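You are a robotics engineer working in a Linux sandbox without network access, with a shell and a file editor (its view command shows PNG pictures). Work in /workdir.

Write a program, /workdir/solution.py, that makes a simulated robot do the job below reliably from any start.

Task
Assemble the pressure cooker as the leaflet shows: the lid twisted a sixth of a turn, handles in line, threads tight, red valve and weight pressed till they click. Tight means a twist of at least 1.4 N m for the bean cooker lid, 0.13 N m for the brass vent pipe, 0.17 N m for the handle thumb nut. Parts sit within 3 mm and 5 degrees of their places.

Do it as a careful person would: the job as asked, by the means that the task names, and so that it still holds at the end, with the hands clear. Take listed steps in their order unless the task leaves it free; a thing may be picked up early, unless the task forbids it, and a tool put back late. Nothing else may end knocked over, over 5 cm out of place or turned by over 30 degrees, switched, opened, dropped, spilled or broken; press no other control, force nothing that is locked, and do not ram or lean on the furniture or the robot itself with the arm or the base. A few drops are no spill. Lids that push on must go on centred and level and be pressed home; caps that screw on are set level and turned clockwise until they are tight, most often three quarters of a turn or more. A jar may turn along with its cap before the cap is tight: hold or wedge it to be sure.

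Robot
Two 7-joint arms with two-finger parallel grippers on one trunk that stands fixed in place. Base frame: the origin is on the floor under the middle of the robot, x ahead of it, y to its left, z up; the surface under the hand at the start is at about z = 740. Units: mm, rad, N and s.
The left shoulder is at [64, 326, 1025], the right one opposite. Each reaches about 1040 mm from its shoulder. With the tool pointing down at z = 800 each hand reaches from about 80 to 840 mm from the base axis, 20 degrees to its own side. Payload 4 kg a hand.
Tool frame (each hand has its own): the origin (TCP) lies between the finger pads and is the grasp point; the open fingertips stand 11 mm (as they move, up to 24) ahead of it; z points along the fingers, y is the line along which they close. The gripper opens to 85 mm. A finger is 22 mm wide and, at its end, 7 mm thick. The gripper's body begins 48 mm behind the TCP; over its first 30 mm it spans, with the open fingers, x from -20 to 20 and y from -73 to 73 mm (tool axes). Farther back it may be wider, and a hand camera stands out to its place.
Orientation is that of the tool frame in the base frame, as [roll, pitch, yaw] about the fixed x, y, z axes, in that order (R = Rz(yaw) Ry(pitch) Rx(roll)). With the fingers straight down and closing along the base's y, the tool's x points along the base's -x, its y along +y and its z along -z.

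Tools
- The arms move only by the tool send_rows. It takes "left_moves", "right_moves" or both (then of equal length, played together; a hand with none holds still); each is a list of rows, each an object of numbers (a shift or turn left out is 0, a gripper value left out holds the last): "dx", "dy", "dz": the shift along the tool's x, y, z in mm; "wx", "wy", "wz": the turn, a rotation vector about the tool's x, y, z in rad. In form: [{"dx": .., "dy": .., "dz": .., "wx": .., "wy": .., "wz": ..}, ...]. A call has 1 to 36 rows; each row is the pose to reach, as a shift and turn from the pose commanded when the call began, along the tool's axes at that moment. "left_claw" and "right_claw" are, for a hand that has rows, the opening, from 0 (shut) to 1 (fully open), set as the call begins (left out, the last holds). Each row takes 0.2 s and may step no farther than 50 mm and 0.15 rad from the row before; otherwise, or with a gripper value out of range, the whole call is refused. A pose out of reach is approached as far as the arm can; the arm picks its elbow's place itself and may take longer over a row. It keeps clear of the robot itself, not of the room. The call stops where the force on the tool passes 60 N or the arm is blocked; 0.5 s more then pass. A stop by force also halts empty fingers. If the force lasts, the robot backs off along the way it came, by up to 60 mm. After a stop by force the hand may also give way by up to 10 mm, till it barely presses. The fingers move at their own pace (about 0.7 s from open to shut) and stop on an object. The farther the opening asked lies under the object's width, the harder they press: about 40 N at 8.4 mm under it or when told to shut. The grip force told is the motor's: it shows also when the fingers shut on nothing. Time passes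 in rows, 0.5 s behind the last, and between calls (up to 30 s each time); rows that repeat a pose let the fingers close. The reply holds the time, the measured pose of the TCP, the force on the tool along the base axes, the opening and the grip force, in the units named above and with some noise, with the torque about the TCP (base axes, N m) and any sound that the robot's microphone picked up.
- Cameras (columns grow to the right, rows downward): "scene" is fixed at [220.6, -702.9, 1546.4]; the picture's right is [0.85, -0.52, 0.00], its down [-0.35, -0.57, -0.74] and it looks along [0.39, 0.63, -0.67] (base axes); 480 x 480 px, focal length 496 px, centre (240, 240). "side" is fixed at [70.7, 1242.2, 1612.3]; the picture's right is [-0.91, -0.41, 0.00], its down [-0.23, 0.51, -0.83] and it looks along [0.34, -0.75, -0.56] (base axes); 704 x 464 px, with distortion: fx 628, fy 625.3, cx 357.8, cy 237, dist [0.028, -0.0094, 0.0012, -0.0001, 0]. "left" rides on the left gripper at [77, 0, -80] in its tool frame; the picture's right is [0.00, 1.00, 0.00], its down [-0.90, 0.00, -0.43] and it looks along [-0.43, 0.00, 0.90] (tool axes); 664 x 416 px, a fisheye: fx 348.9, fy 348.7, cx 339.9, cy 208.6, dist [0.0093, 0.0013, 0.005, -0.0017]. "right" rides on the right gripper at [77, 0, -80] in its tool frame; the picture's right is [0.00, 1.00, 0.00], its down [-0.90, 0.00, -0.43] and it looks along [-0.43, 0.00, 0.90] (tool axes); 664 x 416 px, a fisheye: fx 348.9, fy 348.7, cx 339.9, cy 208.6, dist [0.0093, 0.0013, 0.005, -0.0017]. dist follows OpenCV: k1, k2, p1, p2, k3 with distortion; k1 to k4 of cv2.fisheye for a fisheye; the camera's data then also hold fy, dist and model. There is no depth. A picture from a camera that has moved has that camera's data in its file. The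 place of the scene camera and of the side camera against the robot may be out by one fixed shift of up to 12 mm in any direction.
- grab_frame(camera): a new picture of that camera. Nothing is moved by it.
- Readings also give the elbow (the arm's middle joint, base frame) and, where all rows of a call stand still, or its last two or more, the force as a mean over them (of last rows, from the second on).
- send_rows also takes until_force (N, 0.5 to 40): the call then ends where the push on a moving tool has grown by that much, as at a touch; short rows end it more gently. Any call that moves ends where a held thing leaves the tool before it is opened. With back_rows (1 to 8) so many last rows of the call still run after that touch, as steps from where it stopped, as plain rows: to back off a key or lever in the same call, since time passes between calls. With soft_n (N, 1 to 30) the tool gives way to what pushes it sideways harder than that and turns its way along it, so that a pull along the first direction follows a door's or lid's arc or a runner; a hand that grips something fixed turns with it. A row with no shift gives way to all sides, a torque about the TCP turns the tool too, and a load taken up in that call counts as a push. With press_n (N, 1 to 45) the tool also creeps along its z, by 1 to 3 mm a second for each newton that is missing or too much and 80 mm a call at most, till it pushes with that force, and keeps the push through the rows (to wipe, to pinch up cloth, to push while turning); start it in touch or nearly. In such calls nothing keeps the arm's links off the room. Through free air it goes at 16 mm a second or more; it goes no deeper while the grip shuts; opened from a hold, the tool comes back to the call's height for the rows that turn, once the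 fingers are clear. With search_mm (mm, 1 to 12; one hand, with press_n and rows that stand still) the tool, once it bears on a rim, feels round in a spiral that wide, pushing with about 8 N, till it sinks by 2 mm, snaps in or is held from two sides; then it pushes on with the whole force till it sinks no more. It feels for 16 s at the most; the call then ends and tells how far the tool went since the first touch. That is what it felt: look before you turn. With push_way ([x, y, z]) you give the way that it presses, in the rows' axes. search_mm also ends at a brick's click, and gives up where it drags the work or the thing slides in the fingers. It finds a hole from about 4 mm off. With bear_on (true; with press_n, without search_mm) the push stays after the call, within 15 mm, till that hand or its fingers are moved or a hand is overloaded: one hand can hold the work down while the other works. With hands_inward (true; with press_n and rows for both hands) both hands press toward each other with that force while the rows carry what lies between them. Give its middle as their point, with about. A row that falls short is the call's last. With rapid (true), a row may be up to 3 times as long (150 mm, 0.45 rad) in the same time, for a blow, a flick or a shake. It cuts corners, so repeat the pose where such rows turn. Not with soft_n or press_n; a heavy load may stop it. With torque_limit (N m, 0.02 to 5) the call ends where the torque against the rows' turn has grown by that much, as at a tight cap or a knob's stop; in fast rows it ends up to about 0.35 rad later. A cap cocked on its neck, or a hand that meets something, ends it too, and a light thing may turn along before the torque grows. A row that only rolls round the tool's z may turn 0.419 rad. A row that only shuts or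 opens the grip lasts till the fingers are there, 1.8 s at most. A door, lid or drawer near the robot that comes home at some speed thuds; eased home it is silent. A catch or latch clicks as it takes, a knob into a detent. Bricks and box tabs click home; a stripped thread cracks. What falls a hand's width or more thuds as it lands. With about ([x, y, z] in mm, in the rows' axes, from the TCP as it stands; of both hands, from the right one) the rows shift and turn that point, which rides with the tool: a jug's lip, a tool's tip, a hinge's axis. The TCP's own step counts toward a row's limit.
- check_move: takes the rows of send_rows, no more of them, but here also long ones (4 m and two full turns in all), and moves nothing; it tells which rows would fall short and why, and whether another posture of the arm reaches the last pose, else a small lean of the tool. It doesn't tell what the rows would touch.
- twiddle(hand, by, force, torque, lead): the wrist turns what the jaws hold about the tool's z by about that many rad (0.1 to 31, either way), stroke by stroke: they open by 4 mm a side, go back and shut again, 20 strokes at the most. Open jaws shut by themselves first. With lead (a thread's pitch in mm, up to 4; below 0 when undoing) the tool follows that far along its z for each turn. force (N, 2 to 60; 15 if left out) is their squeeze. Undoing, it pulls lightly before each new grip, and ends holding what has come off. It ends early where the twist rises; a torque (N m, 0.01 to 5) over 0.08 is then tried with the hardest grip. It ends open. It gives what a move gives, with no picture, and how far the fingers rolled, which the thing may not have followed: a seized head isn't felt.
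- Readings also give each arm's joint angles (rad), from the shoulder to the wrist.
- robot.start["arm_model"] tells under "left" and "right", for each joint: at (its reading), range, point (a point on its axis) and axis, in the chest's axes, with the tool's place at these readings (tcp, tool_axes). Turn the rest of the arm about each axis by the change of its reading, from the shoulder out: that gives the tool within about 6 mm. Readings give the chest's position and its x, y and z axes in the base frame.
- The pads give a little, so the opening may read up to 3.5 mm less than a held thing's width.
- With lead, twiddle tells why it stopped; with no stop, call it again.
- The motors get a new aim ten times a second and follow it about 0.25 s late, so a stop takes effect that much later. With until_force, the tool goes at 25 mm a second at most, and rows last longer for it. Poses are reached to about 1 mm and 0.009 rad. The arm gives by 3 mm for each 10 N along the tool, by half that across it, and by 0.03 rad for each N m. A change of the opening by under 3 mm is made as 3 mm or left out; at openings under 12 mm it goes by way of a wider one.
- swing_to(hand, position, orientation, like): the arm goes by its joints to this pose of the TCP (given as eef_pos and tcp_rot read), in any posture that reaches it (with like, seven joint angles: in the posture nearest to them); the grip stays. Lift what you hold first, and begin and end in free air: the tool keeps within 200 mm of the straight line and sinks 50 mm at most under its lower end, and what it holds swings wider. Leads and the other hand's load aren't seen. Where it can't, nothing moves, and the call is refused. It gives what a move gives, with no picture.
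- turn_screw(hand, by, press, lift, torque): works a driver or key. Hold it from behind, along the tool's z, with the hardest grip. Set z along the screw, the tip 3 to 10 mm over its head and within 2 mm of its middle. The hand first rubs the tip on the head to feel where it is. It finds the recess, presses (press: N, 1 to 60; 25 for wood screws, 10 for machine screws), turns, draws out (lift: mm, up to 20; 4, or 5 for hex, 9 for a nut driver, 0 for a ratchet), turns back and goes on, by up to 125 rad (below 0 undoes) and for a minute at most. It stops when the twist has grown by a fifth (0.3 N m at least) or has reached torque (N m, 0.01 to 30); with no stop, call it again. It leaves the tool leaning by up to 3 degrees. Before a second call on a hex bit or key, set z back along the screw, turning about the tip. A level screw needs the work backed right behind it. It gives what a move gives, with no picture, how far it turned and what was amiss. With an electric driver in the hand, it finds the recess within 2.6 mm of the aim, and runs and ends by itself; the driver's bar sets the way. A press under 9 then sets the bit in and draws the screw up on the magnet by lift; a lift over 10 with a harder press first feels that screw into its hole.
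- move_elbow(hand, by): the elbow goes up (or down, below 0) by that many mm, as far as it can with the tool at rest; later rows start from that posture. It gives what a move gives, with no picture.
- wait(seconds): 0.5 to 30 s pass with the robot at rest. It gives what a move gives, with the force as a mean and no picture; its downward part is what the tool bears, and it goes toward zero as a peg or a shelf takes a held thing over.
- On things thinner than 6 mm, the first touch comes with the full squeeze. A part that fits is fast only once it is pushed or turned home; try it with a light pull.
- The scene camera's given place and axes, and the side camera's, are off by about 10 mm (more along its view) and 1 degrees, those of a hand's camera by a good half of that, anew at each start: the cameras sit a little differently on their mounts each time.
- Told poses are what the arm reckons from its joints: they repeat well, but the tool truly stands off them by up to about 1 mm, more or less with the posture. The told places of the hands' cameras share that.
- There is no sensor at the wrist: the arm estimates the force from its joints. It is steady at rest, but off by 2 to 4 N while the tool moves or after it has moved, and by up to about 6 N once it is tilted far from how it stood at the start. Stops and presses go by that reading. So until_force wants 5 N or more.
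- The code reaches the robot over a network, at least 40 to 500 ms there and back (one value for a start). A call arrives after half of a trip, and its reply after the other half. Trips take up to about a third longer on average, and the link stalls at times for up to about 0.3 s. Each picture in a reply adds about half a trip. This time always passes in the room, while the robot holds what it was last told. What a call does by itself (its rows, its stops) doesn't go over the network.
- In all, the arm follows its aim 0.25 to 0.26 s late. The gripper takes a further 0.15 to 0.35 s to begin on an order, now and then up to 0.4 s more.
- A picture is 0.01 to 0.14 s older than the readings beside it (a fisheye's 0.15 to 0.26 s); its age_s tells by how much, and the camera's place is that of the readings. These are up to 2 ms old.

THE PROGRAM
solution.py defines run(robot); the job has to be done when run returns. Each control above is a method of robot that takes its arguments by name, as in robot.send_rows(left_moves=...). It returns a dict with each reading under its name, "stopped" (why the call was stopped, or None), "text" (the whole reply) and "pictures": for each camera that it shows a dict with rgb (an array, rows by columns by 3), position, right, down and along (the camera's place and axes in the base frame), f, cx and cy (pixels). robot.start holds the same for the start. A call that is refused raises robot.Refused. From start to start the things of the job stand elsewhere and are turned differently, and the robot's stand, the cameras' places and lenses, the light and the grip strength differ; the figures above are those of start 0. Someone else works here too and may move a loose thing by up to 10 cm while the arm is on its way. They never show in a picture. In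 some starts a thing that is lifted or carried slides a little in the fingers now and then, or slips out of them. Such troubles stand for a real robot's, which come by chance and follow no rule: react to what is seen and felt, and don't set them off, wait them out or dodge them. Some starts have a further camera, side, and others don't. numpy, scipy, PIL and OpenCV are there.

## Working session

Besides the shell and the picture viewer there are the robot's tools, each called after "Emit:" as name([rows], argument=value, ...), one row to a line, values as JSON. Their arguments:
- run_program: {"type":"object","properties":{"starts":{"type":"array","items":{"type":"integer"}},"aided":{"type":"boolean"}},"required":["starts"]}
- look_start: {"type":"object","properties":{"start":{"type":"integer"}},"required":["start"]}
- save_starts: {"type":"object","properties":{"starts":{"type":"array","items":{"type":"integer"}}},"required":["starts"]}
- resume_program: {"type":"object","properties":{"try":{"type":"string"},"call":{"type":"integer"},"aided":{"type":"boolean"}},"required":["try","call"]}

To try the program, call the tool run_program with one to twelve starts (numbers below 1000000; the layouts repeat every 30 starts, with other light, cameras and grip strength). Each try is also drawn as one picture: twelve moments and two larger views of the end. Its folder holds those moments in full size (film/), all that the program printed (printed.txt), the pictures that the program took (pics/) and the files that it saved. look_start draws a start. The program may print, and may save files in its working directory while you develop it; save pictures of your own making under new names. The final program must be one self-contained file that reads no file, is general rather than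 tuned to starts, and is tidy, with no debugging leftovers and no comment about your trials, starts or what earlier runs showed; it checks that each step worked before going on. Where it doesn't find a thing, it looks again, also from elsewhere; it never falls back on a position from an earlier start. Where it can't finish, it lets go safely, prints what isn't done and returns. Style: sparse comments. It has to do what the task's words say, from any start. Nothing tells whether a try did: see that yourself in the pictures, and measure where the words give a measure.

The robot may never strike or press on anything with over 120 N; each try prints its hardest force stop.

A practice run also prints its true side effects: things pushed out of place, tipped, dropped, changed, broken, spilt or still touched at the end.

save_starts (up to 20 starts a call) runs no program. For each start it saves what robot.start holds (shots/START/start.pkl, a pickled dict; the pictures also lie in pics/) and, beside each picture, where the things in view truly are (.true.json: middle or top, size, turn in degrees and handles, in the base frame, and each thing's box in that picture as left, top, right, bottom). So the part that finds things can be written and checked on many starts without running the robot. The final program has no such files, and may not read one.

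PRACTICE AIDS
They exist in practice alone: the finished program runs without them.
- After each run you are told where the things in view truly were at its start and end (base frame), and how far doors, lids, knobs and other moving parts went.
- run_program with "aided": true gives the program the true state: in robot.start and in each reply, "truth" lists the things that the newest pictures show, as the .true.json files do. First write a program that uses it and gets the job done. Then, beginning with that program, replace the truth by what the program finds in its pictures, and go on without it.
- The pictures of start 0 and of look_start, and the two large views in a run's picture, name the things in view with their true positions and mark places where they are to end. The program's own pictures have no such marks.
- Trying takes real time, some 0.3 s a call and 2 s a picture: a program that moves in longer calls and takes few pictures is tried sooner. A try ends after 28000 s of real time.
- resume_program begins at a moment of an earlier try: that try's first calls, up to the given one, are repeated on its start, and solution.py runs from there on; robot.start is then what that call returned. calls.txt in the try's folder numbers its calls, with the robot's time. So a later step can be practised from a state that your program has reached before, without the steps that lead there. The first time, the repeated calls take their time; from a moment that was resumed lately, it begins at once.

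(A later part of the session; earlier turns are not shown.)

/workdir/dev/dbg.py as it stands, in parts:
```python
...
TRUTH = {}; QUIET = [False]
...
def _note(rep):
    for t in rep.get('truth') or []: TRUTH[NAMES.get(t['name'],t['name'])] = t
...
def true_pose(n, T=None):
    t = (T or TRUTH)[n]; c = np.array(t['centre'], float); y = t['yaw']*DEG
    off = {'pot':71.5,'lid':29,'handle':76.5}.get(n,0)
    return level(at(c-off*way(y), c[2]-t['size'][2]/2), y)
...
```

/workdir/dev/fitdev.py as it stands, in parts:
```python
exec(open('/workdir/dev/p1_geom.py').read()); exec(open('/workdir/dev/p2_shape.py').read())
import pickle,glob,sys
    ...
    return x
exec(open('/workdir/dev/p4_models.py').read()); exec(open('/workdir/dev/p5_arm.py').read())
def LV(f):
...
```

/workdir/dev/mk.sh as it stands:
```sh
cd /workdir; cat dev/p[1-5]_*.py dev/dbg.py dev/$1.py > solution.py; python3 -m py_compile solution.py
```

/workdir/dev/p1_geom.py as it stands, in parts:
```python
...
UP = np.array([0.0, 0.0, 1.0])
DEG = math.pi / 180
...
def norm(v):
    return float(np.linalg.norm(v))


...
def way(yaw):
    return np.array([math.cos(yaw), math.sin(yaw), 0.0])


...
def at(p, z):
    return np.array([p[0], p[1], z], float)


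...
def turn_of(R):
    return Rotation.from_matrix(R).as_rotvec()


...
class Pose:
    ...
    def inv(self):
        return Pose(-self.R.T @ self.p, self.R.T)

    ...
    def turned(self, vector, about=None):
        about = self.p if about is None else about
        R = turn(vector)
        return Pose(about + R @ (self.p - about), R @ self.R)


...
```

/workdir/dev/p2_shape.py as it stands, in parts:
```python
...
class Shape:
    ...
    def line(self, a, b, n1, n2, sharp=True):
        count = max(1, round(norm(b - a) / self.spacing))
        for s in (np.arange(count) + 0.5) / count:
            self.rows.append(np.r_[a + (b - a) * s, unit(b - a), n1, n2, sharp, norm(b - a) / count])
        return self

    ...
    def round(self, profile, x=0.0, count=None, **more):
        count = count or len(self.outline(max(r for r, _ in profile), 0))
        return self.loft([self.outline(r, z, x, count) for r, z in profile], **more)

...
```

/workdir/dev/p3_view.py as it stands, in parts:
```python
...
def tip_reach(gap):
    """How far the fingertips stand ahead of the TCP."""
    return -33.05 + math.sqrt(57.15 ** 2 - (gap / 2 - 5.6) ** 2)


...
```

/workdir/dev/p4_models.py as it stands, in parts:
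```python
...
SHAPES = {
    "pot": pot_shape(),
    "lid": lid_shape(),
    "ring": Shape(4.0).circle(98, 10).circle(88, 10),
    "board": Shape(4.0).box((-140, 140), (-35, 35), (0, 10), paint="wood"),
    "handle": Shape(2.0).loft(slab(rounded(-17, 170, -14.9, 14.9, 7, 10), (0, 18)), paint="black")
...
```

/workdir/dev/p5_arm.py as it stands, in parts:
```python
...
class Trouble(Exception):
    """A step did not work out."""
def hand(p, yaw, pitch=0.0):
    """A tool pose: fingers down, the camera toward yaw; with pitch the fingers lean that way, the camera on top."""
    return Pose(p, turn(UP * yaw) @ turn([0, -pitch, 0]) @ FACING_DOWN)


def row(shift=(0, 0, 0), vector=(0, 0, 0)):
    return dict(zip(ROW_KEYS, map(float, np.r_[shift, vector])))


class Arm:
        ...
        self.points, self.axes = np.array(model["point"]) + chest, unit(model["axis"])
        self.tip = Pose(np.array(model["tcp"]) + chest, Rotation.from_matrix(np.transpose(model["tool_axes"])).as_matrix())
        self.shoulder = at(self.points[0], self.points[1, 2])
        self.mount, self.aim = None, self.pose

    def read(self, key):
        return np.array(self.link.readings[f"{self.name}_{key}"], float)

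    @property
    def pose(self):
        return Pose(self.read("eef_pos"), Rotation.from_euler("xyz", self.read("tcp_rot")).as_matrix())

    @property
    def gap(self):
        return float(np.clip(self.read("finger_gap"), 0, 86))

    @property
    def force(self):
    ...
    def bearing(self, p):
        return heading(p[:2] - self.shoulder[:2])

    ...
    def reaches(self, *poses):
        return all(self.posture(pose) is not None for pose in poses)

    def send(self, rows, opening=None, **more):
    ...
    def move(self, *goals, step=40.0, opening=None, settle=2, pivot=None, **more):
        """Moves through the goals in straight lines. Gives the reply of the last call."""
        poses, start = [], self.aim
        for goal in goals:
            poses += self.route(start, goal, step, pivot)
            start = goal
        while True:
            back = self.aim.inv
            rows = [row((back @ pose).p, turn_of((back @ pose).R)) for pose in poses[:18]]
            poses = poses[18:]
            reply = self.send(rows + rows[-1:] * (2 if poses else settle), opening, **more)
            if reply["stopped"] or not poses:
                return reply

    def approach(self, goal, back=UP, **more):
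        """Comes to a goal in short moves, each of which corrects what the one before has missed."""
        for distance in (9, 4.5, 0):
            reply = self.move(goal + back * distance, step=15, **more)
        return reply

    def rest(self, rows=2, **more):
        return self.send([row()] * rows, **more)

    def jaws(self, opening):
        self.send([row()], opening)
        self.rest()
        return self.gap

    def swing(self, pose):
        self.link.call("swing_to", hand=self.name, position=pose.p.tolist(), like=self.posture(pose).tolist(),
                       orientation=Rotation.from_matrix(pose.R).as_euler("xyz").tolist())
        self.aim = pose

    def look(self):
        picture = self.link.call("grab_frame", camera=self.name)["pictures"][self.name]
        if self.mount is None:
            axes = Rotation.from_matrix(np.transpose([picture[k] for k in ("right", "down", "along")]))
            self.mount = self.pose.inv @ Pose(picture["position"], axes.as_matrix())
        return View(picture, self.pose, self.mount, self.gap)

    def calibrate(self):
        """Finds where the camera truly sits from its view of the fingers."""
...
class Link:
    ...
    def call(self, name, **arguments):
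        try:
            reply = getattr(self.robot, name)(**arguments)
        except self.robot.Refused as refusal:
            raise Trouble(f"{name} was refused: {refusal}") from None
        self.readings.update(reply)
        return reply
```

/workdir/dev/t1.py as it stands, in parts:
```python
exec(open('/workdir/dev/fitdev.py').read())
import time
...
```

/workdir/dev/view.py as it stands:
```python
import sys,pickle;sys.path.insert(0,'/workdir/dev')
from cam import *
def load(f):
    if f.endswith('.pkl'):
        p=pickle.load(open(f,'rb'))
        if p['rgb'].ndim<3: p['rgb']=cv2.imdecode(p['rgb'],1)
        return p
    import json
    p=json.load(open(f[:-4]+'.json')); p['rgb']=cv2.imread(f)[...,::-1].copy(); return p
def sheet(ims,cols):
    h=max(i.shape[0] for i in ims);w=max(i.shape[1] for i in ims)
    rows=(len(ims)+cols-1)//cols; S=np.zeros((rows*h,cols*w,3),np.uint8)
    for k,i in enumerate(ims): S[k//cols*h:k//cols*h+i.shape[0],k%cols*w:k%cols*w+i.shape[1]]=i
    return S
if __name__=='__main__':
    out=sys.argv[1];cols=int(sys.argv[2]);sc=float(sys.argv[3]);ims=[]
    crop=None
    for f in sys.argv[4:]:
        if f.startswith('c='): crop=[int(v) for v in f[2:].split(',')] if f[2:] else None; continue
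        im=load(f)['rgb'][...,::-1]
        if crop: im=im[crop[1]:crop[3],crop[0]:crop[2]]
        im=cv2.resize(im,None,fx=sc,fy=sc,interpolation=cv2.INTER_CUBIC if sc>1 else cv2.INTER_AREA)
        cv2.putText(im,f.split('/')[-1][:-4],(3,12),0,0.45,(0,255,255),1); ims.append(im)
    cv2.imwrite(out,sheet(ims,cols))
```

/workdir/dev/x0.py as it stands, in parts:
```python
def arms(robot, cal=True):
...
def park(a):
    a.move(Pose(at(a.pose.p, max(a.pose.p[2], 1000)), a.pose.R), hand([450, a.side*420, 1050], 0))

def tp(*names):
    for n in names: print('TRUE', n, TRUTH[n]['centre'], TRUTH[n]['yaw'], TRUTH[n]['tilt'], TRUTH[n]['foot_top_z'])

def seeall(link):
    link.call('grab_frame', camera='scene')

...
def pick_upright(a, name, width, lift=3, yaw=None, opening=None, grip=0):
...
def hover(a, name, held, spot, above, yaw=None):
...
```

View /workdir/start0/pics/000_scene.png

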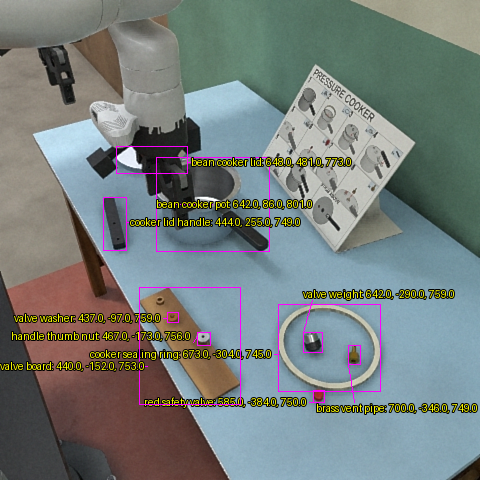

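```bash
cd /workdir; cat dev/e7b.py; tail -5 runs/033_start4/calls.txt; tail -20 runs/033_start4/printed.txt | cut -c1-250; ls runs/033_start4 | head -30; ls shots/4 shots/4/pics
```

```text
Link.call = lambda self, name, **a: (lambda r: (_note(r), r)[1])(_call(self, name, **a))
def run(robot):
    link, L, R = arms(robot, False)
    _note(robot.start)
    L.swing(hand([500, 400, 1000], 0))
    out = []
    for kind in ['stud', 'boss', 'brack']*3:
        link.call('grab_frame', camera='left')
        lid = true_pose('lid'); lid = level(at(lid.p, 740), lid.yaw)
        if kind == 'stud': g = either(L, lid([0,0,42.7+tip_reach(7)]), lid.yaw+90*DEG)
        if kind == 'boss': g = either(L, lid([0,0,33.3+tip_reach(31)]), lid.yaw+90*DEG)
        if kind == 'brack': g = either(L, lid([66,0,29+tip_reach(21)]), lid.yaw)
        L.move(g + UP*60, opening=45)
        L.move(g, step=20); L.trim(g); L.jaws(0)
        s = f'{kind} gap {L.gap}'
        z0 = L.pose.p[2] - 773
        for d in ([0,0,30],[0,0,40],[-40,0,40],[0,0,40],[0,0,8]):
            r = L.move(g + np.array(d,float), step=20)
            link.call('grab_frame', camera='left'); t = TRUTH['lid']
            s += f" | {L.pose.p[2]-t['centre'][2]-z0:.1f} t{t['tilt']} g{L.gap} {(r['stopped'] or '')[:30]}"
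            if r['stopped']: break
        out.append(s)
        if not r['stopped']: L.move(g, step=3, until_force=6)
        L.jaws(45); L.move(g + UP*100)
    print('\n'.join(out))
276 689.8 s send_rows
277 691.0 s send_rows
278 703.5 s twiddle
279 703.6 s grab_frame
280 705.1 s send_rows
right_finger_gap: 29.2
right_grasp_force: 0.1
right_joint angles: [0.579, 0.963, -0.093, 0.705, 0.073, 1.473, -0.058]
right_elbow: [352.0, -146.1, 1265.8]
chest position: [0.0, -0.2, 1024.8]
chest axes: [[1.0, 0.0, 0.0], [0.0, 1.0, 0.0], [0.0, 0.0, 1.0]]
fingers rolled: 1.1
strokes: 3
stopped: the twist at the wrist rose to the torque asked for
  #7 684.3 send r  p[598.9,47.6,987.1] F[1.2,-0.5,0.3] M[0.0,0.0,-0.01] g29.2/0.0 
  #8 look right
  #10 686.7 send r {'right_claw': 0.42} p[589.9,-26.0,996.5] F[-1.3,0.5,-1.2] M[-0.15,-0.26,0.19] g36.1/0.0 
  #11 688.6 send r  p[590.4,-25.9,945.0] F[-0.5,-1.6,0.9] M[0.03,-0.23,0.15] g36.1/0.2 
  #12 689.8 send r  p[590.3,-26.2,940.7] F[-0.8,-0.8,-1.3] M[-0.04,-0.27,0.09] g36.1/0.1 
  #13 691.0 send r  p[589.3,-25.7,936.4] F[-0.9,-0.5,-0.7] M[-0.1,-0.21,0.13] g36.1/0.0 
  #14 703.5 twid r {'by': 12,'force': 15,'torque': 0.26,'lead': 1.0} p[590.0,-26.1,936.7] F[1.3,-1.5,0.1] M[0.19,0.07,0.1] g36.8/0.0 fingers rolled: 0.367 | strokes: 2 | stopped: the twist at the wrist rose to the torque asked for{'stopped': 'the twi
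  #15 look right
TRUE nut [588.0, -24.0, 915.0] -59.0 0 [909.0, 921.0]
TRUE lid [597.0, 21.0, 888.0] -101.0 0 [855.0, 921.0]
  #16 705.1 send r  p[590.4,-26.2,996.2] F[0.0,-3.4,-1.4] M[0.54,-0.04,-0.08] g36.8/0.0 
calls.txt
film
film.png
pics
printed.txt
solution.py
v0002.pkl
v0004.pkl
v0006.pkl
v0008.pkl
v0015.pkl
shots/4:
pics
start.pkl

shots/4/pics:
000_left.json
000_left.png
000_left.true.json
000_right.json
000_right.png
000_right.true.json
000_scene.json
000_scene.png
000_scene.true.json
000_side.json
000_side.png
000_side.true.json
```

```bash
cd /workdir; cat > dev/e8b.py <<'EOF'

def run(robot):
    link, L, R = arms(robot, False)
    _note(robot.start); seeall(link)
    tp('lid','pipe','weight','pot')
    held = pick_upright(R, 'weight', 31.6, lift=15, opening=55)
    g = hover(R, 'weight', held, [0,0,82], 6)
    tp('lid','pipe','weight','pot')
    for k in range(8):
        r = R.move(R.aim - UP*6, step=1.5, until_force=8, settle=0)
        R.rest(3)
        R.look(); tp('weight')
        if r['stopped']: break
    for f in (12, 20, 30, 40):
        r = R.rest(6, press_n=f)
        R.look(); tp('weight', 'pot')
        if 'heard' in r['text']: break
    R.jaws(50); R.move(R.pose + UP*60); R.look()
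    seeall(link)
    tp('lid','pipe','weight','pot')
    park(R)
EOF
cat dev/x0.py dev/e8b.py > dev/e8.py; sh dev/mk.sh e8
```

```text
(no output)
```

Emit:
resume_program(try="033_start4", call=280, aided=true)

```text
start 4: the program ran to its end; ended at 757 s after 46 calls; force stops 0; side effects: none; picture: runs/034_start4/film.png
truly, at the start (base frame, mm): bean cooker pot middle [600.0, -32.0, 801.0], turned -90.0 degrees; cooker sealing ring middle [707.0, -404.0, 745.0], turned -65.0 degrees; cooker lid handle middle [424.0, 100.0, 749.0], turned -85.0 degrees; valve washer middle [459.0, -220.0, 759.0], turned -93.0 degrees; bean cooker lid middle [651.0, 401.0, 773.0], turned 27.0 degrees; handle thumb nut middle [411.0, -102.0, 746.0], turned -78.0 degrees; red safety valve middle [736.0, -146.0, 750.0], turned -131.0 degrees; brass vent pipe middle [586.0, -402.0, 749.0], turned 163.0 degrees; valve weight middle [401.0, -39.0, 756.0], turned -8.0 degrees; valve board middle [455.0, -275.0, 753.0], turned -93.0 degrees
truly, at the end (base frame, mm): bean cooker pot middle [589.0, -20.0, 801.0], turned -102.0 degrees; cooker lid handle middle [573.0, -99.0, 900.0], turned -102.0 degrees; valve washer middle [603.0, 49.0, 899.0], turned -71.0 degrees; bean cooker lid middle [597.0, 21.0, 888.0], turned -102.0 degrees; handle thumb nut middle [588.0, -24.0, 915.0], turned -60.0 degrees; red safety valve middle [614.0, 104.0, 897.0], turned -102.0 degrees; brass vent pipe middle [603.0, 50.0, 918.0], turned 178.0 degrees; valve weight middle [603.0, 50.0, 930.0], turned -15.0 degrees; valve board middle [455.0, -275.0, 753.0], turned -93.0 degrees
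40.0, 863.0]
  #21 730.0 send r {'until_force': 8} p[605.5,51.0,974.6] F[1.5,-1.4,-1.6] M[-0.07,0.11,0.0] g32.0/43.9 
  #22 731.3 send r  p[605.5,51.0,974.6] F[1.5,-1.5,-1.5] M[-0.05,0.11,0.0] g32.0/44.1 
  #23 look right
TRUE weight [604.0, 51.0, 953.0] -14.0 1 [937.0, 969.0]
  #24 732.9 send r {'until_force': 8} p[604.9,49.9,967.7] F[-0.5,-0.7,-1.3] M[-0.46,0.15,0.06] g32.0/43.5 
  #25 734.1 send r  p[604.9,49.9,967.7] F[-0.5,-0.7,-1.3] M[-0.49,0.15,0.05] g32.0/44.2 
  #26 look right
TRUE weight [603.0, 50.0, 946.0] -14.0 2 [929.0, 963.0]
  #27 735.8 send r {'until_force': 8} p[605.3,50.0,962.7] F[-1.8,-3.7,1.2] M[0.04,0.14,0.31] g32.0/43.8 
  #28 737.0 send r  p[605.3,50.0,962.7] F[-1.7,-3.6,1.0] M[0.02,0.12,0.32] g32.0/44.0 
  #29 look right
TRUE weight [604.0, 50.0, 941.0] -14.0 5 [923.0, 959.0]
  #30 738.6 send r {'until_force': 8} p[605.1,49.8,958.3] F[-1.7,-3.8,1.3] M[0.06,0.04,0.14] g32.0/43.1 
  #31 739.9 send r  p[605.1,49.8,958.3] F[-1.7,-4.0,1.3] M[0.1,0.04,0.14] g32.0/43.9 
  #32 look right
TRUE weight [603.0, 50.0, 937.0] -15.0 6 [918.0, 955.0]
  #33 741.5 send r {'until_force': 8} p[605.3,49.9,954.7] F[-2.0,-6.3,4.0] M[0.32,0.05,-0.03] g32.0/44.2 
  #34 742.7 send r  p[605.3,49.9,954.7] F[-1.9,-6.2,3.7] M[0.32,0.04,-0.03] g32.0/43.6 
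  #35 look right
TRUE weight [604.0, 50.0, 933.0] -15.0 5 [915.0, 951.0]
  #36 744.6 send r {'until_force': 8} p[605.3,50.0,953.6] F[-1.3,-4.9,0.9] M[0.28,-0.01,0.02] g32.0/43.2 stopped in row 4 (right hand): FORCE; 
  #37 745.8 send r  p[605.3,50.0,953.6] F[-1.5,-4.9,0.9] M[0.27,-0.03,0.02] g32.0/43.4 
  #38 look right
TRUE weight [604.0, 50.0, 932.0] -15.0 4 [914.0, 950.0]
  #39 747.8 send r {'press_n': 12} p[604.7,49.9,951.5] F[-4.9,-5.8,9.1] M[-0.09,-0.08,0.04] g31.5/43.7 heard: snap
  #40 look right
TRUE weight [603.0, 50.0, 930.0] -15.0 1 [914.0, 947.0]
TRUE pot [589.0, -20.0, 801.0] -102.0 0 [740.0, 863.0]
  #41 749.9 send r {'right_claw': 0.59} p[604.6,49.9,951.5] F[0.2,-1.8,-1.3] M[0.14,-0.07,0.05] g49.9/0.1 
  #42 750.9 send r  p[604.6,49.9,951.5] F[0.1,-2.0,-1.3] M[0.16,-0.09,0.05] g49.9/0.0 
  #43 752.3 send r  p[605.6,50.7,1004.4] F[-1.7,0.5,-1.9] M[-0.14,-0.16,0.06] g49.9/0.1 
  #44 look right
TRUE lid [597.0, 21.0, 888.0] -102.0 0 [855.0, 921.0]
TRUE pipe [603.0, 50.0, 918.0] 178.0 0 [900.0, 936.0]
TRUE weight [603.0, 50.0, 930.0] -15.0 0 [914.0, 946.0]
TRUE pot [589.0, -20.0, 801.0] -102.0 0 [740.0, 863.0]
  #46 756.7 send r  p[450.9,-420.5,1048.8] F[-0.1,-1.6,-0.1] M[0.21,0.06,0.08] g49.9/0.1
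```

```bash
cd /workdir; cat > dev/e9.py <<'EOF'

def run(robot):
    link = Link(robot); R = Arm(link,'right'); L = Arm(link,'left')
    QUIET[0] = True
    s = robot.start['pictures']['scene']
    d, r, a = (np.array(s[k]) for k in ('down','right','along'))
    out = []
    R.swing(hand([450,-420,1080],0))
    M = Rotation.from_matrix(np.c_[r, np.cross(d, r), d]).as_matrix()
    g = Pose(np.array(s['position']) + a*620 + d*130, M)
    R.move(g)
    for k in range(3):
        pic = link.call('grab_frame', camera='scene')['pictures']['scene']
        out.append(dict(pic, pose=(R.pose.p,R.pose.R)))
        print(R.pose.p, R.read('joint angles'))
        R.send([row(vector=(0,0,t*math.pi/8)) for t in (1,2,3,4,4,4)], 85 if k else 30)
    _pk.dump(out, open('hand.pkl','wb'))
EOF
sh dev/mk.sh e9
```

```text
(no output)
```

Emit:
run_program(starts=[0], aided=true)

```text
start 0: the program ran to its end; ended at 17 s after 8 calls; force stops 0; side effects: none; picture: runs/035_start0/film.png
truly, at the start (base frame, mm): bean cooker pot middle [642.0, 86.0, 801.0], turned -82.0 degrees; cooker sealing ring middle [673.0, -304.0, 745.0], turned 55.0 degrees; cooker lid handle middle [444.0, 255.0, 749.0], turned 78.0 degrees; valve washer middle [437.0, -97.0, 759.0], turned -87.0 degrees; bean cooker lid middle [648.0, 481.0, 773.0], turned -107.0 degrees; handle thumb nut middle [467.0, -173.0, 756.0], turned -87.0 degrees; red safety valve middle [585.0, -384.0, 750.0], turned 62.0 degrees; brass vent pipe middle [700.0, -346.0, 749.0], turned 47.0 degrees; valve weight middle [642.0, -290.0, 759.0], turned 2.0 degrees; valve board middle [440.0, -152.0, 753.0], turned -87.0 degrees
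truly, at the end (base frame, mm): bean cooker pot middle [642.0, 86.0, 801.0], turned -82.0 degrees; cooker sealing ring middle [673.0, -304.0, 745.0], turned 55.0 degrees; cooker lid handle middle [444.0, 255.0, 749.0], turned 78.0 degrees; valve washer middle [437.0, -97.0, 759.0], turned -87.0 degrees; bean cooker lid middle [648.0, 481.0, 773.0], turned -107.0 degrees; handle thumb nut middle [467.0, -173.0, 756.0], turned -87.0 degrees; red safety valve middle [585.0, -384.0, 750.0], turned 62.0 degrees; brass vent pipe middle [700.0, -346.0, 749.0], turned 47.0 degrees; valve weight middle [642.0, -290.0, 759.0], turned 2.0 degrees; valve board middle [440.0, -152.0, 753.0], turned -87.0 degrees
[ 415.5 -383.7 1035.3] [ 0.3  0.5  0.   1.5  0.5  1.7 -0.9]
[ 415.1 -383.9 1035. ] [ 0.9  0.7  1.2  1.6  0.   1.5 -1.9]
[ 415.4 -383.8 1034.5] [ 0.9  1.3  2.   1.6 -0.5  1.8 -2.7]
```

View /workdir/runs/034_start4/film.png

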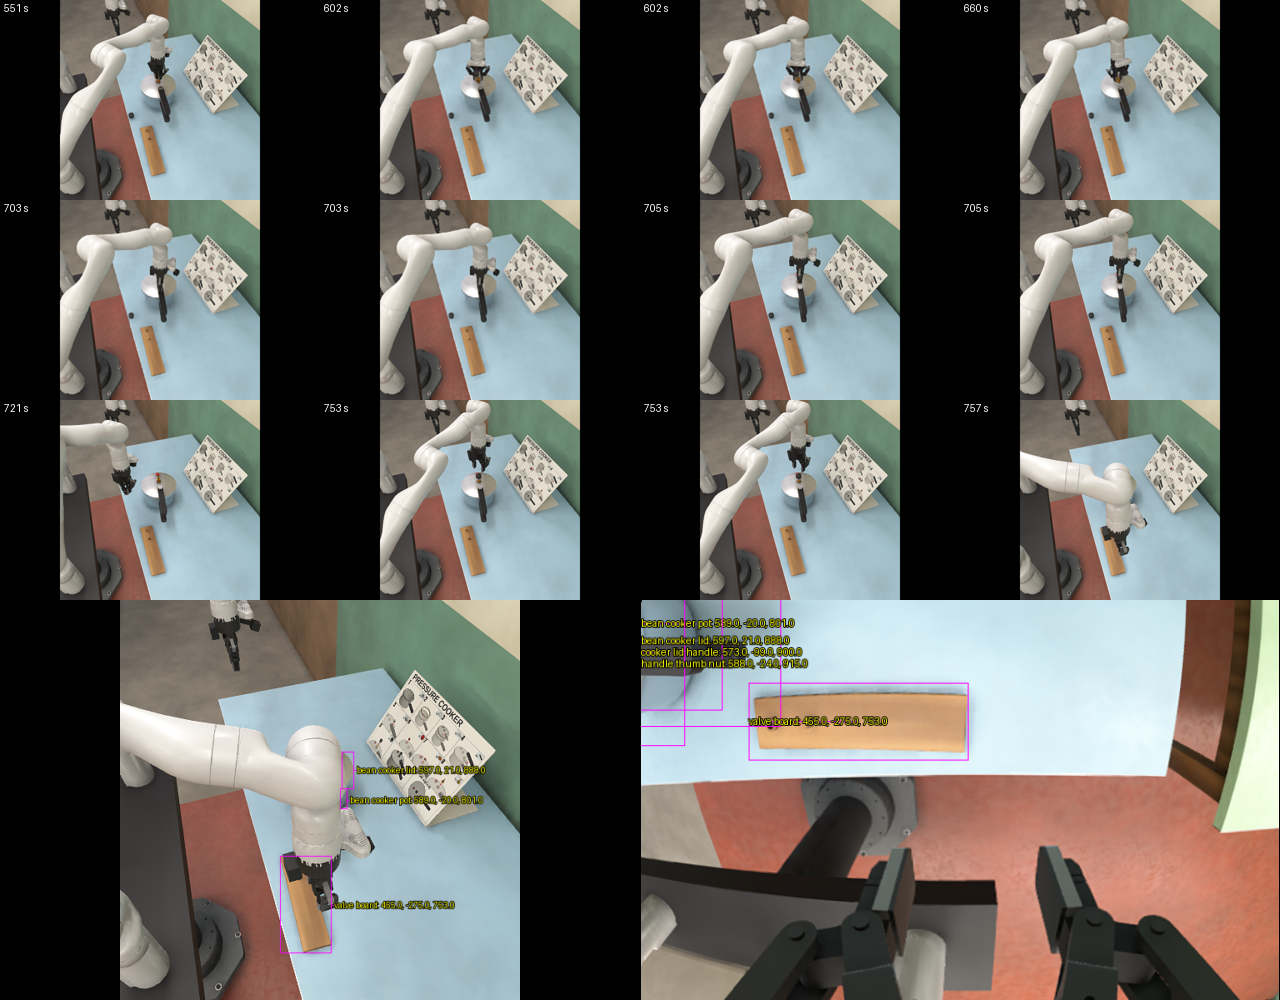

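```bash
cd /workdir; cat > /tmp/h.py <<'EOF'
exec(open('/workdir/dev/fitdev.py').read())
out=pickle.load(open('runs/035_start0/hand.pkl','rb'))
ims=[]
for k,p in enumerate(out):
    T=Pose(*p['pose']); C=Pose(p['position'],np.transpose([p[a] for a in ('right','down','along')]))
    u,w=np.meshgrid(np.arange(-150,150,.7),np.arange(-380,40,.7))
    P=np.dstack([u,0*u,w]) if k!=1 else np.dstack([0*u,u,w])
    q=C.inv(T(P)); px=q[...,:2]/q[...,2:]*p['f']+[p['cx'],p['cy']]
    im=cv2.remap(p['rgb'][...,::-1].copy(),px[...,0].astype('f'),px[...,1].astype('f'),cv2.INTER_CUBIC)
    im=(255*(im/255.)**.7).astype(np.uint8)
    for a in range(-150,151,50):
        cv2.line(im,(int((a+150)/.7),0),(int((a+150)/.7),600),(0,255,255),1); cv2.putText(im,str(a),(int((a+150)/.7)+2,590),0,.4,(255,0,0),1)
    for a in range(-350,41,50):
        cv2.line(im,(0,int((a+380)/.7)),(600,int((a+380)/.7)),(0,255,255),1); cv2.putText(im,str(a),(2,int((a+380)/.7)-2),0,.4,(255,0,0),1)
    ims.append(im)
cv2.imwrite('/tmp/a.png',sheet(ims,3))
EOF
python3 /tmp/h.py
```

```text
(no output)
```

View /tmp/a.png

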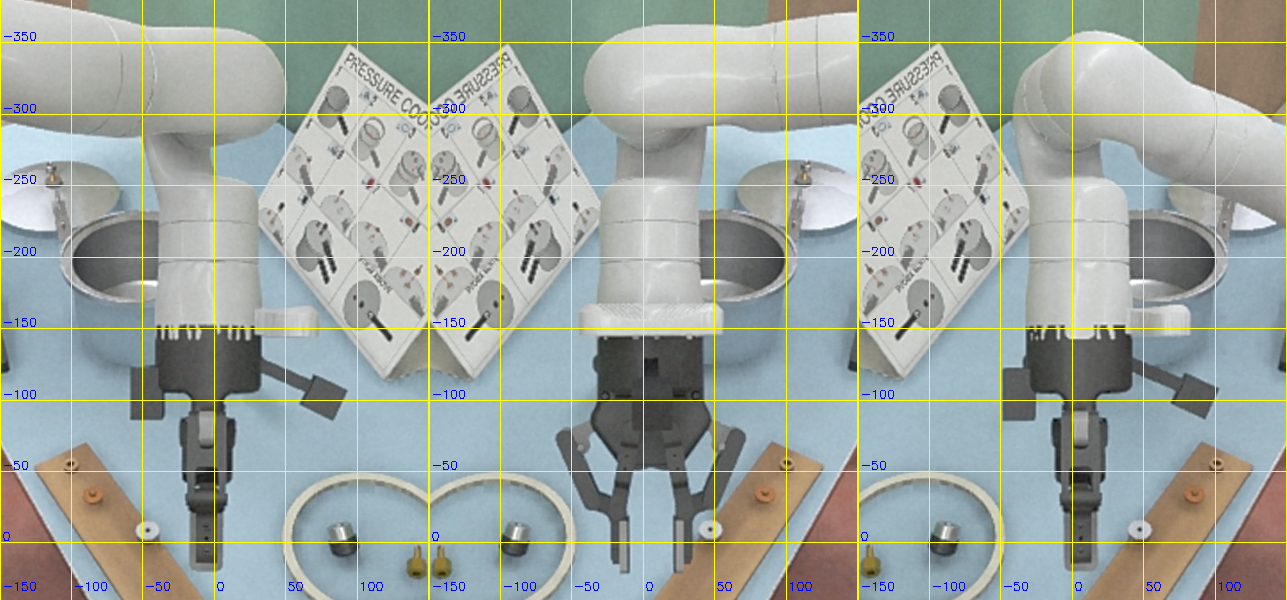

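```bash
cd /workdir; python3 - <<'EOF'
import re
s=open('dev/p2_shape.py').read()
i=s.index('    @property\n    def corners')
s=s[:i]+'''    @functools.cached_property
    def cloud(self):
        """Points all over the surface."""
        parts, step = [np.asarray(self.rows)[:, :3]], 1.5 * self.spacing
        for normals, offsets, corners in self.pieces:
            lattice = np.array(list(itertools.product(*map(np.arange, corners.min(0) + 1, corners.max(0), [step] * 3))))
            depth = offsets - lattice @ normals.T
            near = np.abs(depth.min(1) - step / 2) < step / 2
            parts += [corners, (lattice + normals[depth.argmin(1)] * depth.min(1)[:, None])[near]]
        points = np.concatenate(parts)
        return points[np.unique(np.round(points / self.spacing), axis=0, return_index=True)[1]]
'''
open('dev/p2_shape.py','w').write(s)
s=open('dev/p5_arm.py').read()
a=s.index('        while True:\n            back = self.aim.inv'); b=s.index('    def approach')
s=s[:a]+'''        for k in range(0, len(poses), 18):
            part = [self.aim.inv @ pose for pose in poses[k:k + 18]]
            rows = [row(pose.p, turn_of(pose.R)) for pose in part]
            reply = self.send(rows + rows[-1:] * (2 if poses[k + 18:] else settle), opening, **more)
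            if reply["stopped"]:
                break
            if norm(self.pose.p - poses[k:k + 18][-1].p) > 8:
                raise Trouble(f"the {self.name} arm fell short")
        return reply

'''+s[b:]
open('dev/p5_arm.py','w').write(s)
EOF
cat > dev/p6_scene.py <<'EOF'


# ---------------------------------------------------------------- keeping clear

TABLE = 740.0


def hand_boxes(gap):
    """The hand as boxes that reach back without end: x from, x to, |y| from, |y| to, and z of the front."""
    tip, half = tip_reach(gap), gap / 2
    return np.array([(-11, 11, half, half + 7, tip), (-9, 9, half, half + 14, tip - 6),
                     (-20, 20, half, half + 29, tip - 38), (-20, 20, 0, 74, -47), (-57, 38, 0, 39, -85),
                     (38, 100, 0, 16, -83), (0, 80, 0, 53, -143), (-60, 60, 0, 60, -265)], float)


def clearance(tool, gap, points):
    """How near the hand comes to the points."""
    q, boxes = tool.inv(points), hand_boxes(gap)
    x, y, z = q[:, :1], np.abs(q[:, 1:2]), q[:, 2:]
    out = np.maximum.reduce([boxes[:, 0] - x, x - boxes[:, 1], boxes[:, 2] - y, y - boxes[:, 3], z - boxes[:, 4]])
    return float(out.min(initial=1e3))


def lowest(tool, gap):
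    """The height of the hand's lowest point."""
    boxes, (a, b, c) = hand_boxes(gap), tool.R[2]
    heights = np.minimum(a * boxes[:, 0], a * boxes[:, 1]) - abs(b) * boxes[:, 3] + c * boxes[:, 4]
    heights[0] += 5.35 * (abs(a) + abs(c) - math.hypot(a, c))
    return tool.p[2] + heights.min()


def leaning(arm, point, yaw, lean, distance):
    """A tool pose that points at a point from a distance, leaning away from the shoulder."""
    tool = hand(point + UP * distance, yaw)
    return tool.turned(np.cross(way(arm.bearing(point)), UP) * lean, point)


def raised(arm, pose, height):
    """The pose at no less than a height, drawn in as far as the arm needs."""
    pose = Pose(at(pose.p, max(height, pose.p[2])), pose.R)
    while norm(pose([0, 0, -309.5]) - arm.shoulder) > 722:
        pose -= way(arm.bearing(pose.p)) * 5
    return pose
EOF
cat > dev/d1.py <<'EOF'

def tag(v, *what):
    open('tags.txt','a').write(f"{v.n} {' '.join(map(str,what))}\n")

def run(robot):
    QUIET[0] = True
    link = Link(robot); L, R = Arm(link,'left'), Arm(link,'right')
    home = {a: hand([430, a.side*460, 1080], a.side*0.3) for a in (L,R)}
    for a in (L,R): a.swing(home[a])
    for a in (L,R): print('cal', a.calibrate())
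    _pk.dump(link.call('grab_frame', camera='scene')['pictures']['scene'], open('scene.pkl','wb'))
    for a, ys in ((L,(500,250)),(R,(-500,-250,0))):
        for y in ys:
            a.move(hand([610,y,1060],0,25*DEG)); tag(a.look(),'survey')
        a.move(home[a])
    P = {n: true_pose(n) for n in SHAPES}
    cloud = np.concatenate([P[n](SHAPES[n].cloud) for n in ('pot','lid','handle')])
    for a in (L,R):
        for n in SHAPES:
            if n == 'board': continue
            small = n in ('nut','valve','washer','pipe','weight')
            c = np.array(TRUTH[n]['centre'],float) if small or n == 'handle' else P[n]([0,0,{'pot':123,'lid':35,'ring':10}[n]])
            if n != 'pot' and (c[1] > 60) != (a is L): continue
            if n == 'pot' and a is R: continue
            first = True
            for dy in (-90,0,90):
                opts = [leaning(a,c,a.bearing(c)+dy*DEG,l*DEG,d) for d in ((70,100,140,180) if small else (140,180)) for l in (0,8,16,24,32)]
                opts = [g for g in opts if a.reaches(g) and clearance(g,85,cloud)>15 and (g.p[2]>890 or norm((g.p-P['pot'].p)[:2])>190 and clearance(g,85,cloud)>60)]
                if not opts: print('no view', n, dy); continue
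                g = opts[0]
                if first: a.move(raised(a,a.aim,920), raised(a,g,920), g)
                else: a.move(g)
                first = False
                tag(a.look(), n, dy)
        a.move(raised(a,a.aim,950), home[a])
    _pk.dump(TRUTH, open('truth.pkl','wb'))
EOF
sed -i 's/p\[1-5\]_/p[1-9]_/' dev/mk.sh; sh dev/mk.sh d1; cat >> dev/fitdev.py <<'EOF'
exec(open('/workdir/dev/p6_scene.py').read())
EOF
python3 -c "
exec(open('dev/fitdev.py').read())
import time
for n,s in SHAPES.items():
    t=time.time(); print(n,len(s.cloud),round(time.time()-t,2))"
```

```text
pot 3459 0.01
lid 10422 0.1
ring 260 0.0
board 1245 0.0
handle 2010 0.0
nut 456 0.0
valve 476 0.0
washer 231 0.0
pipe 589 0.0
weight 1476 0.0
```

Emit:
run_program(starts=[60,61], aided=true)

```text
start 60: the program ran to its end; ended at 218 s after 92 calls; force stops 0; side effects: none; picture: runs/036_start60/film.png
truly, at the start (base frame, mm): bean cooker pot middle [642.0, 86.0, 801.0], turned -82.0 degrees; cooker sealing ring middle [673.0, -304.0, 745.0], turned 55.0 degrees; cooker lid handle middle [444.0, 255.0, 749.0], turned 78.0 degrees; valve washer middle [437.0, -97.0, 759.0], turned -87.0 degrees; bean cooker lid middle [648.0, 481.0, 773.0], turned -107.0 degrees; handle thumb nut middle [467.0, -173.0, 756.0], turned -87.0 degrees; red safety valve middle [585.0, -384.0, 750.0], turned 62.0 degrees; brass vent pipe middle [700.0, -346.0, 749.0], turned 47.0 degrees; valve weight middle [642.0, -290.0, 759.0], turned 2.0 degrees; valve board middle [440.0, -152.0, 753.0], turned -87.0 degrees
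truly, at the end (base frame, mm): bean cooker pot middle [642.0, 86.0, 801.0], turned -82.0 degrees; cooker sealing ring middle [673.0, -304.0, 745.0], turned 55.0 degrees; cooker lid handle middle [444.0, 255.0, 749.0], turned 78.0 degrees; valve washer middle [437.0, -97.0, 759.0], turned -87.0 degrees; bean cooker lid middle [648.0, 481.0, 773.0], turned -107.0 degrees; handle thumb nut middle [467.0, -173.0, 756.0], turned -87.0 degrees; red safety valve middle [585.0, -384.0, 750.0], turned 62.0 degrees; brass vent pipe middle [700.0, -346.0, 749.0], turned 47.0 degrees; valve weight middle [642.0, -290.0, 759.0], turned 2.0 degrees
cal True
cal True

start 61: the program ran to its end; ended at 216 s after 91 calls; force stops 0; side effects: none; picture: runs/036_start61/film.png
truly, at the start (base frame, mm): bean cooker pot middle [689.0, 6.0, 801.0], turned -97.0 degrees; cooker sealing ring middle [686.0, -366.0, 745.0], turned -81.0 degrees; cooker lid handle middle [505.0, 169.0, 749.0], turned 98.0 degrees; valve washer middle [490.0, -134.0, 759.0], turned -87.0 degrees; bean cooker lid middle [777.0, 425.0, 773.0], turned 40.0 degrees; handle thumb nut middle [471.0, -318.0, 756.0], turned 161.0 degrees; red safety valve middle [639.0, -381.0, 750.0], turned -104.0 degrees; brass vent pipe middle [700.0, -401.0, 749.0], turned 3.0 degrees; valve weight middle [627.0, -491.0, 756.0], turned 156.0 degrees; valve board middle [494.0, -189.0, 753.0], turned -87.0 degrees
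truly, at the end (base frame, mm): bean cooker pot middle [689.0, 6.0, 801.0], turned -97.0 degrees; cooker sealing ring middle [686.0, -366.0, 745.0], turned -81.0 degrees; cooker lid handle middle [505.0, 169.0, 749.0], turned 98.0 degrees; valve washer middle [490.0, -134.0, 759.0], turned -87.0 degrees; bean cooker lid middle [777.0, 425.0, 773.0], turned 40.0 degrees; handle thumb nut middle [471.0, -318.0, 756.0], turned 161.0 degrees; red safety valve middle [639.0, -381.0, 750.0], turned -104.0 degrees; brass vent pipe middle [700.0, -401.0, 749.0], turned 3.0 degrees; valve weight middle [627.0, -491.0, 756.0], turned 156.0 degrees; valve board middle [494.0, -189.0, 753.0], turned -87.0 degrees
cal True
cal True
```

```bash
cd /workdir; cd runs/036_start60; cat tags.txt | tr '\n' ';'; python3 ../../dev/view.py /tmp/a.png 3 0.62 $(awk '{printf "v%04d.pkl ", $1}' tags.txt | cut -d' ' -f1-5,8,11,14,17,20,23,26)
```

```text
17 survey;19 survey;22 survey;24 survey;26 survey;30 pot -90;32 pot 0;34 pot 90;37 lid -90;39 lid 0;41 lid 90;44 handle -90;46 handle 0;48 handle 90;51 ring -90;53 ring 0;55 ring 90;58 nut -90;60 nut 0;62 nut 90;65 valve -90;67 valve 0;69 valve 90;72 washer -90;74 washer 0;76 washer 90;79 pipe -90;81 pipe 0;83 pipe 90;86 weight -90;88 weight 0;90 weight 90;
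```

View /tmp/a.png

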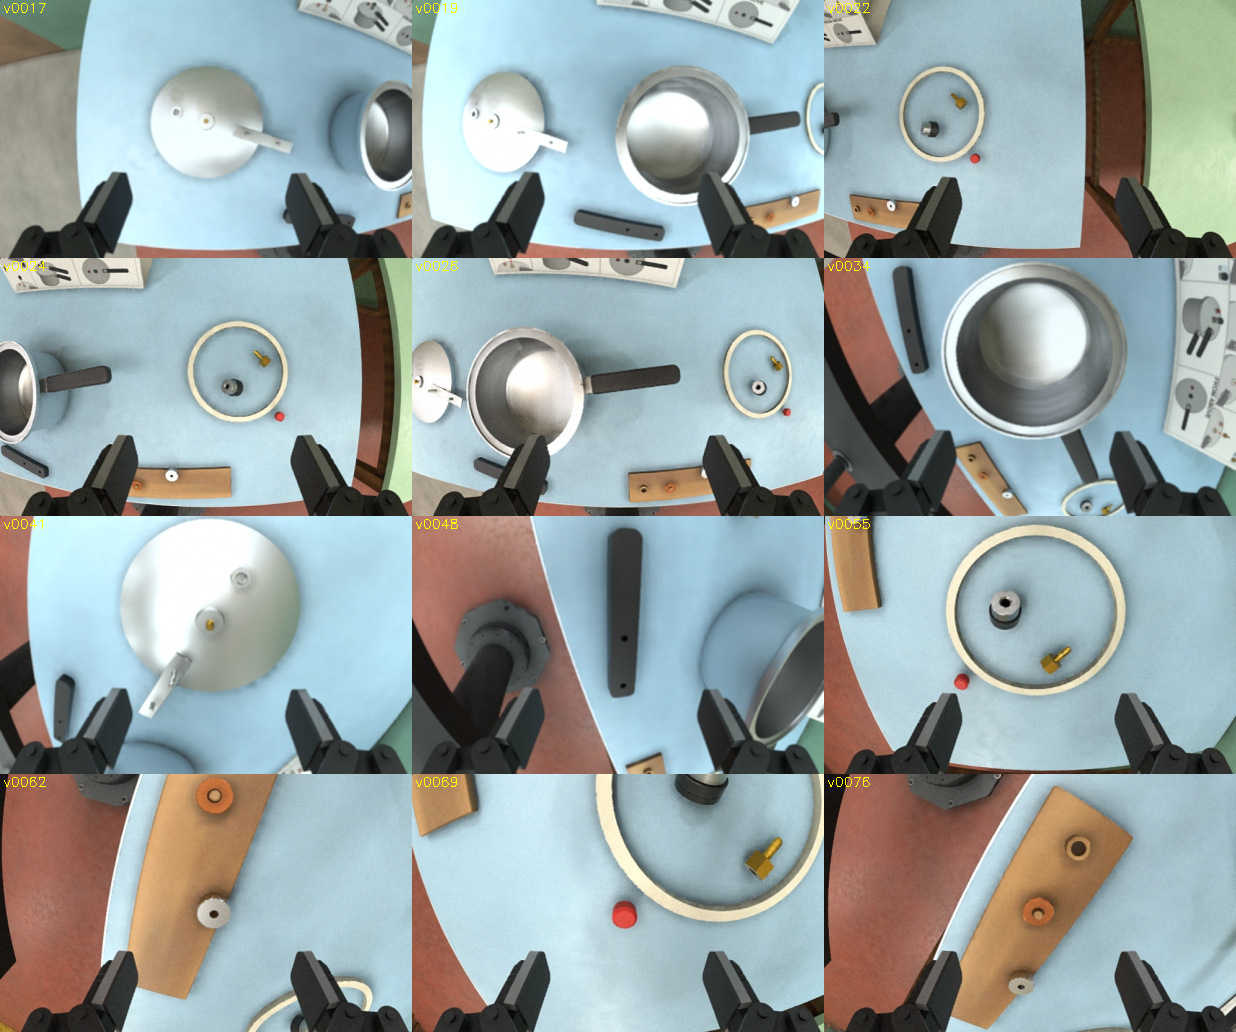

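```bash
cd /workdir; python3 - <<'EOF'
s=open('dev/d1.py').read()
s=s.replace("""    for a, ys in ((L,(500,250)),(R,(-500,-250,0))):
        for y in ys:
            a.move(hand([610,y,1060],0,25*DEG)); tag(a.look(),'survey')""","""    for a, ys in ((L,((640,520),(480,330),(640,150))),(R,((620,-560),(480,-400),(640,-240),(480,-60)))):
        for x, y in ys:
            a.move(hand([x,y,1060],0,25*DEG)); tag(a.look(),'survey')""")
s=s.replace("    for a in (L,R): print('cal', a.calibrate())","    for a in (L,R):\n        if not a.calibrate(): print('cal failed')")
open('dev/d1.py','w').write(s)
EOF
sh dev/mk.sh d1
```

```text
(no output)
```

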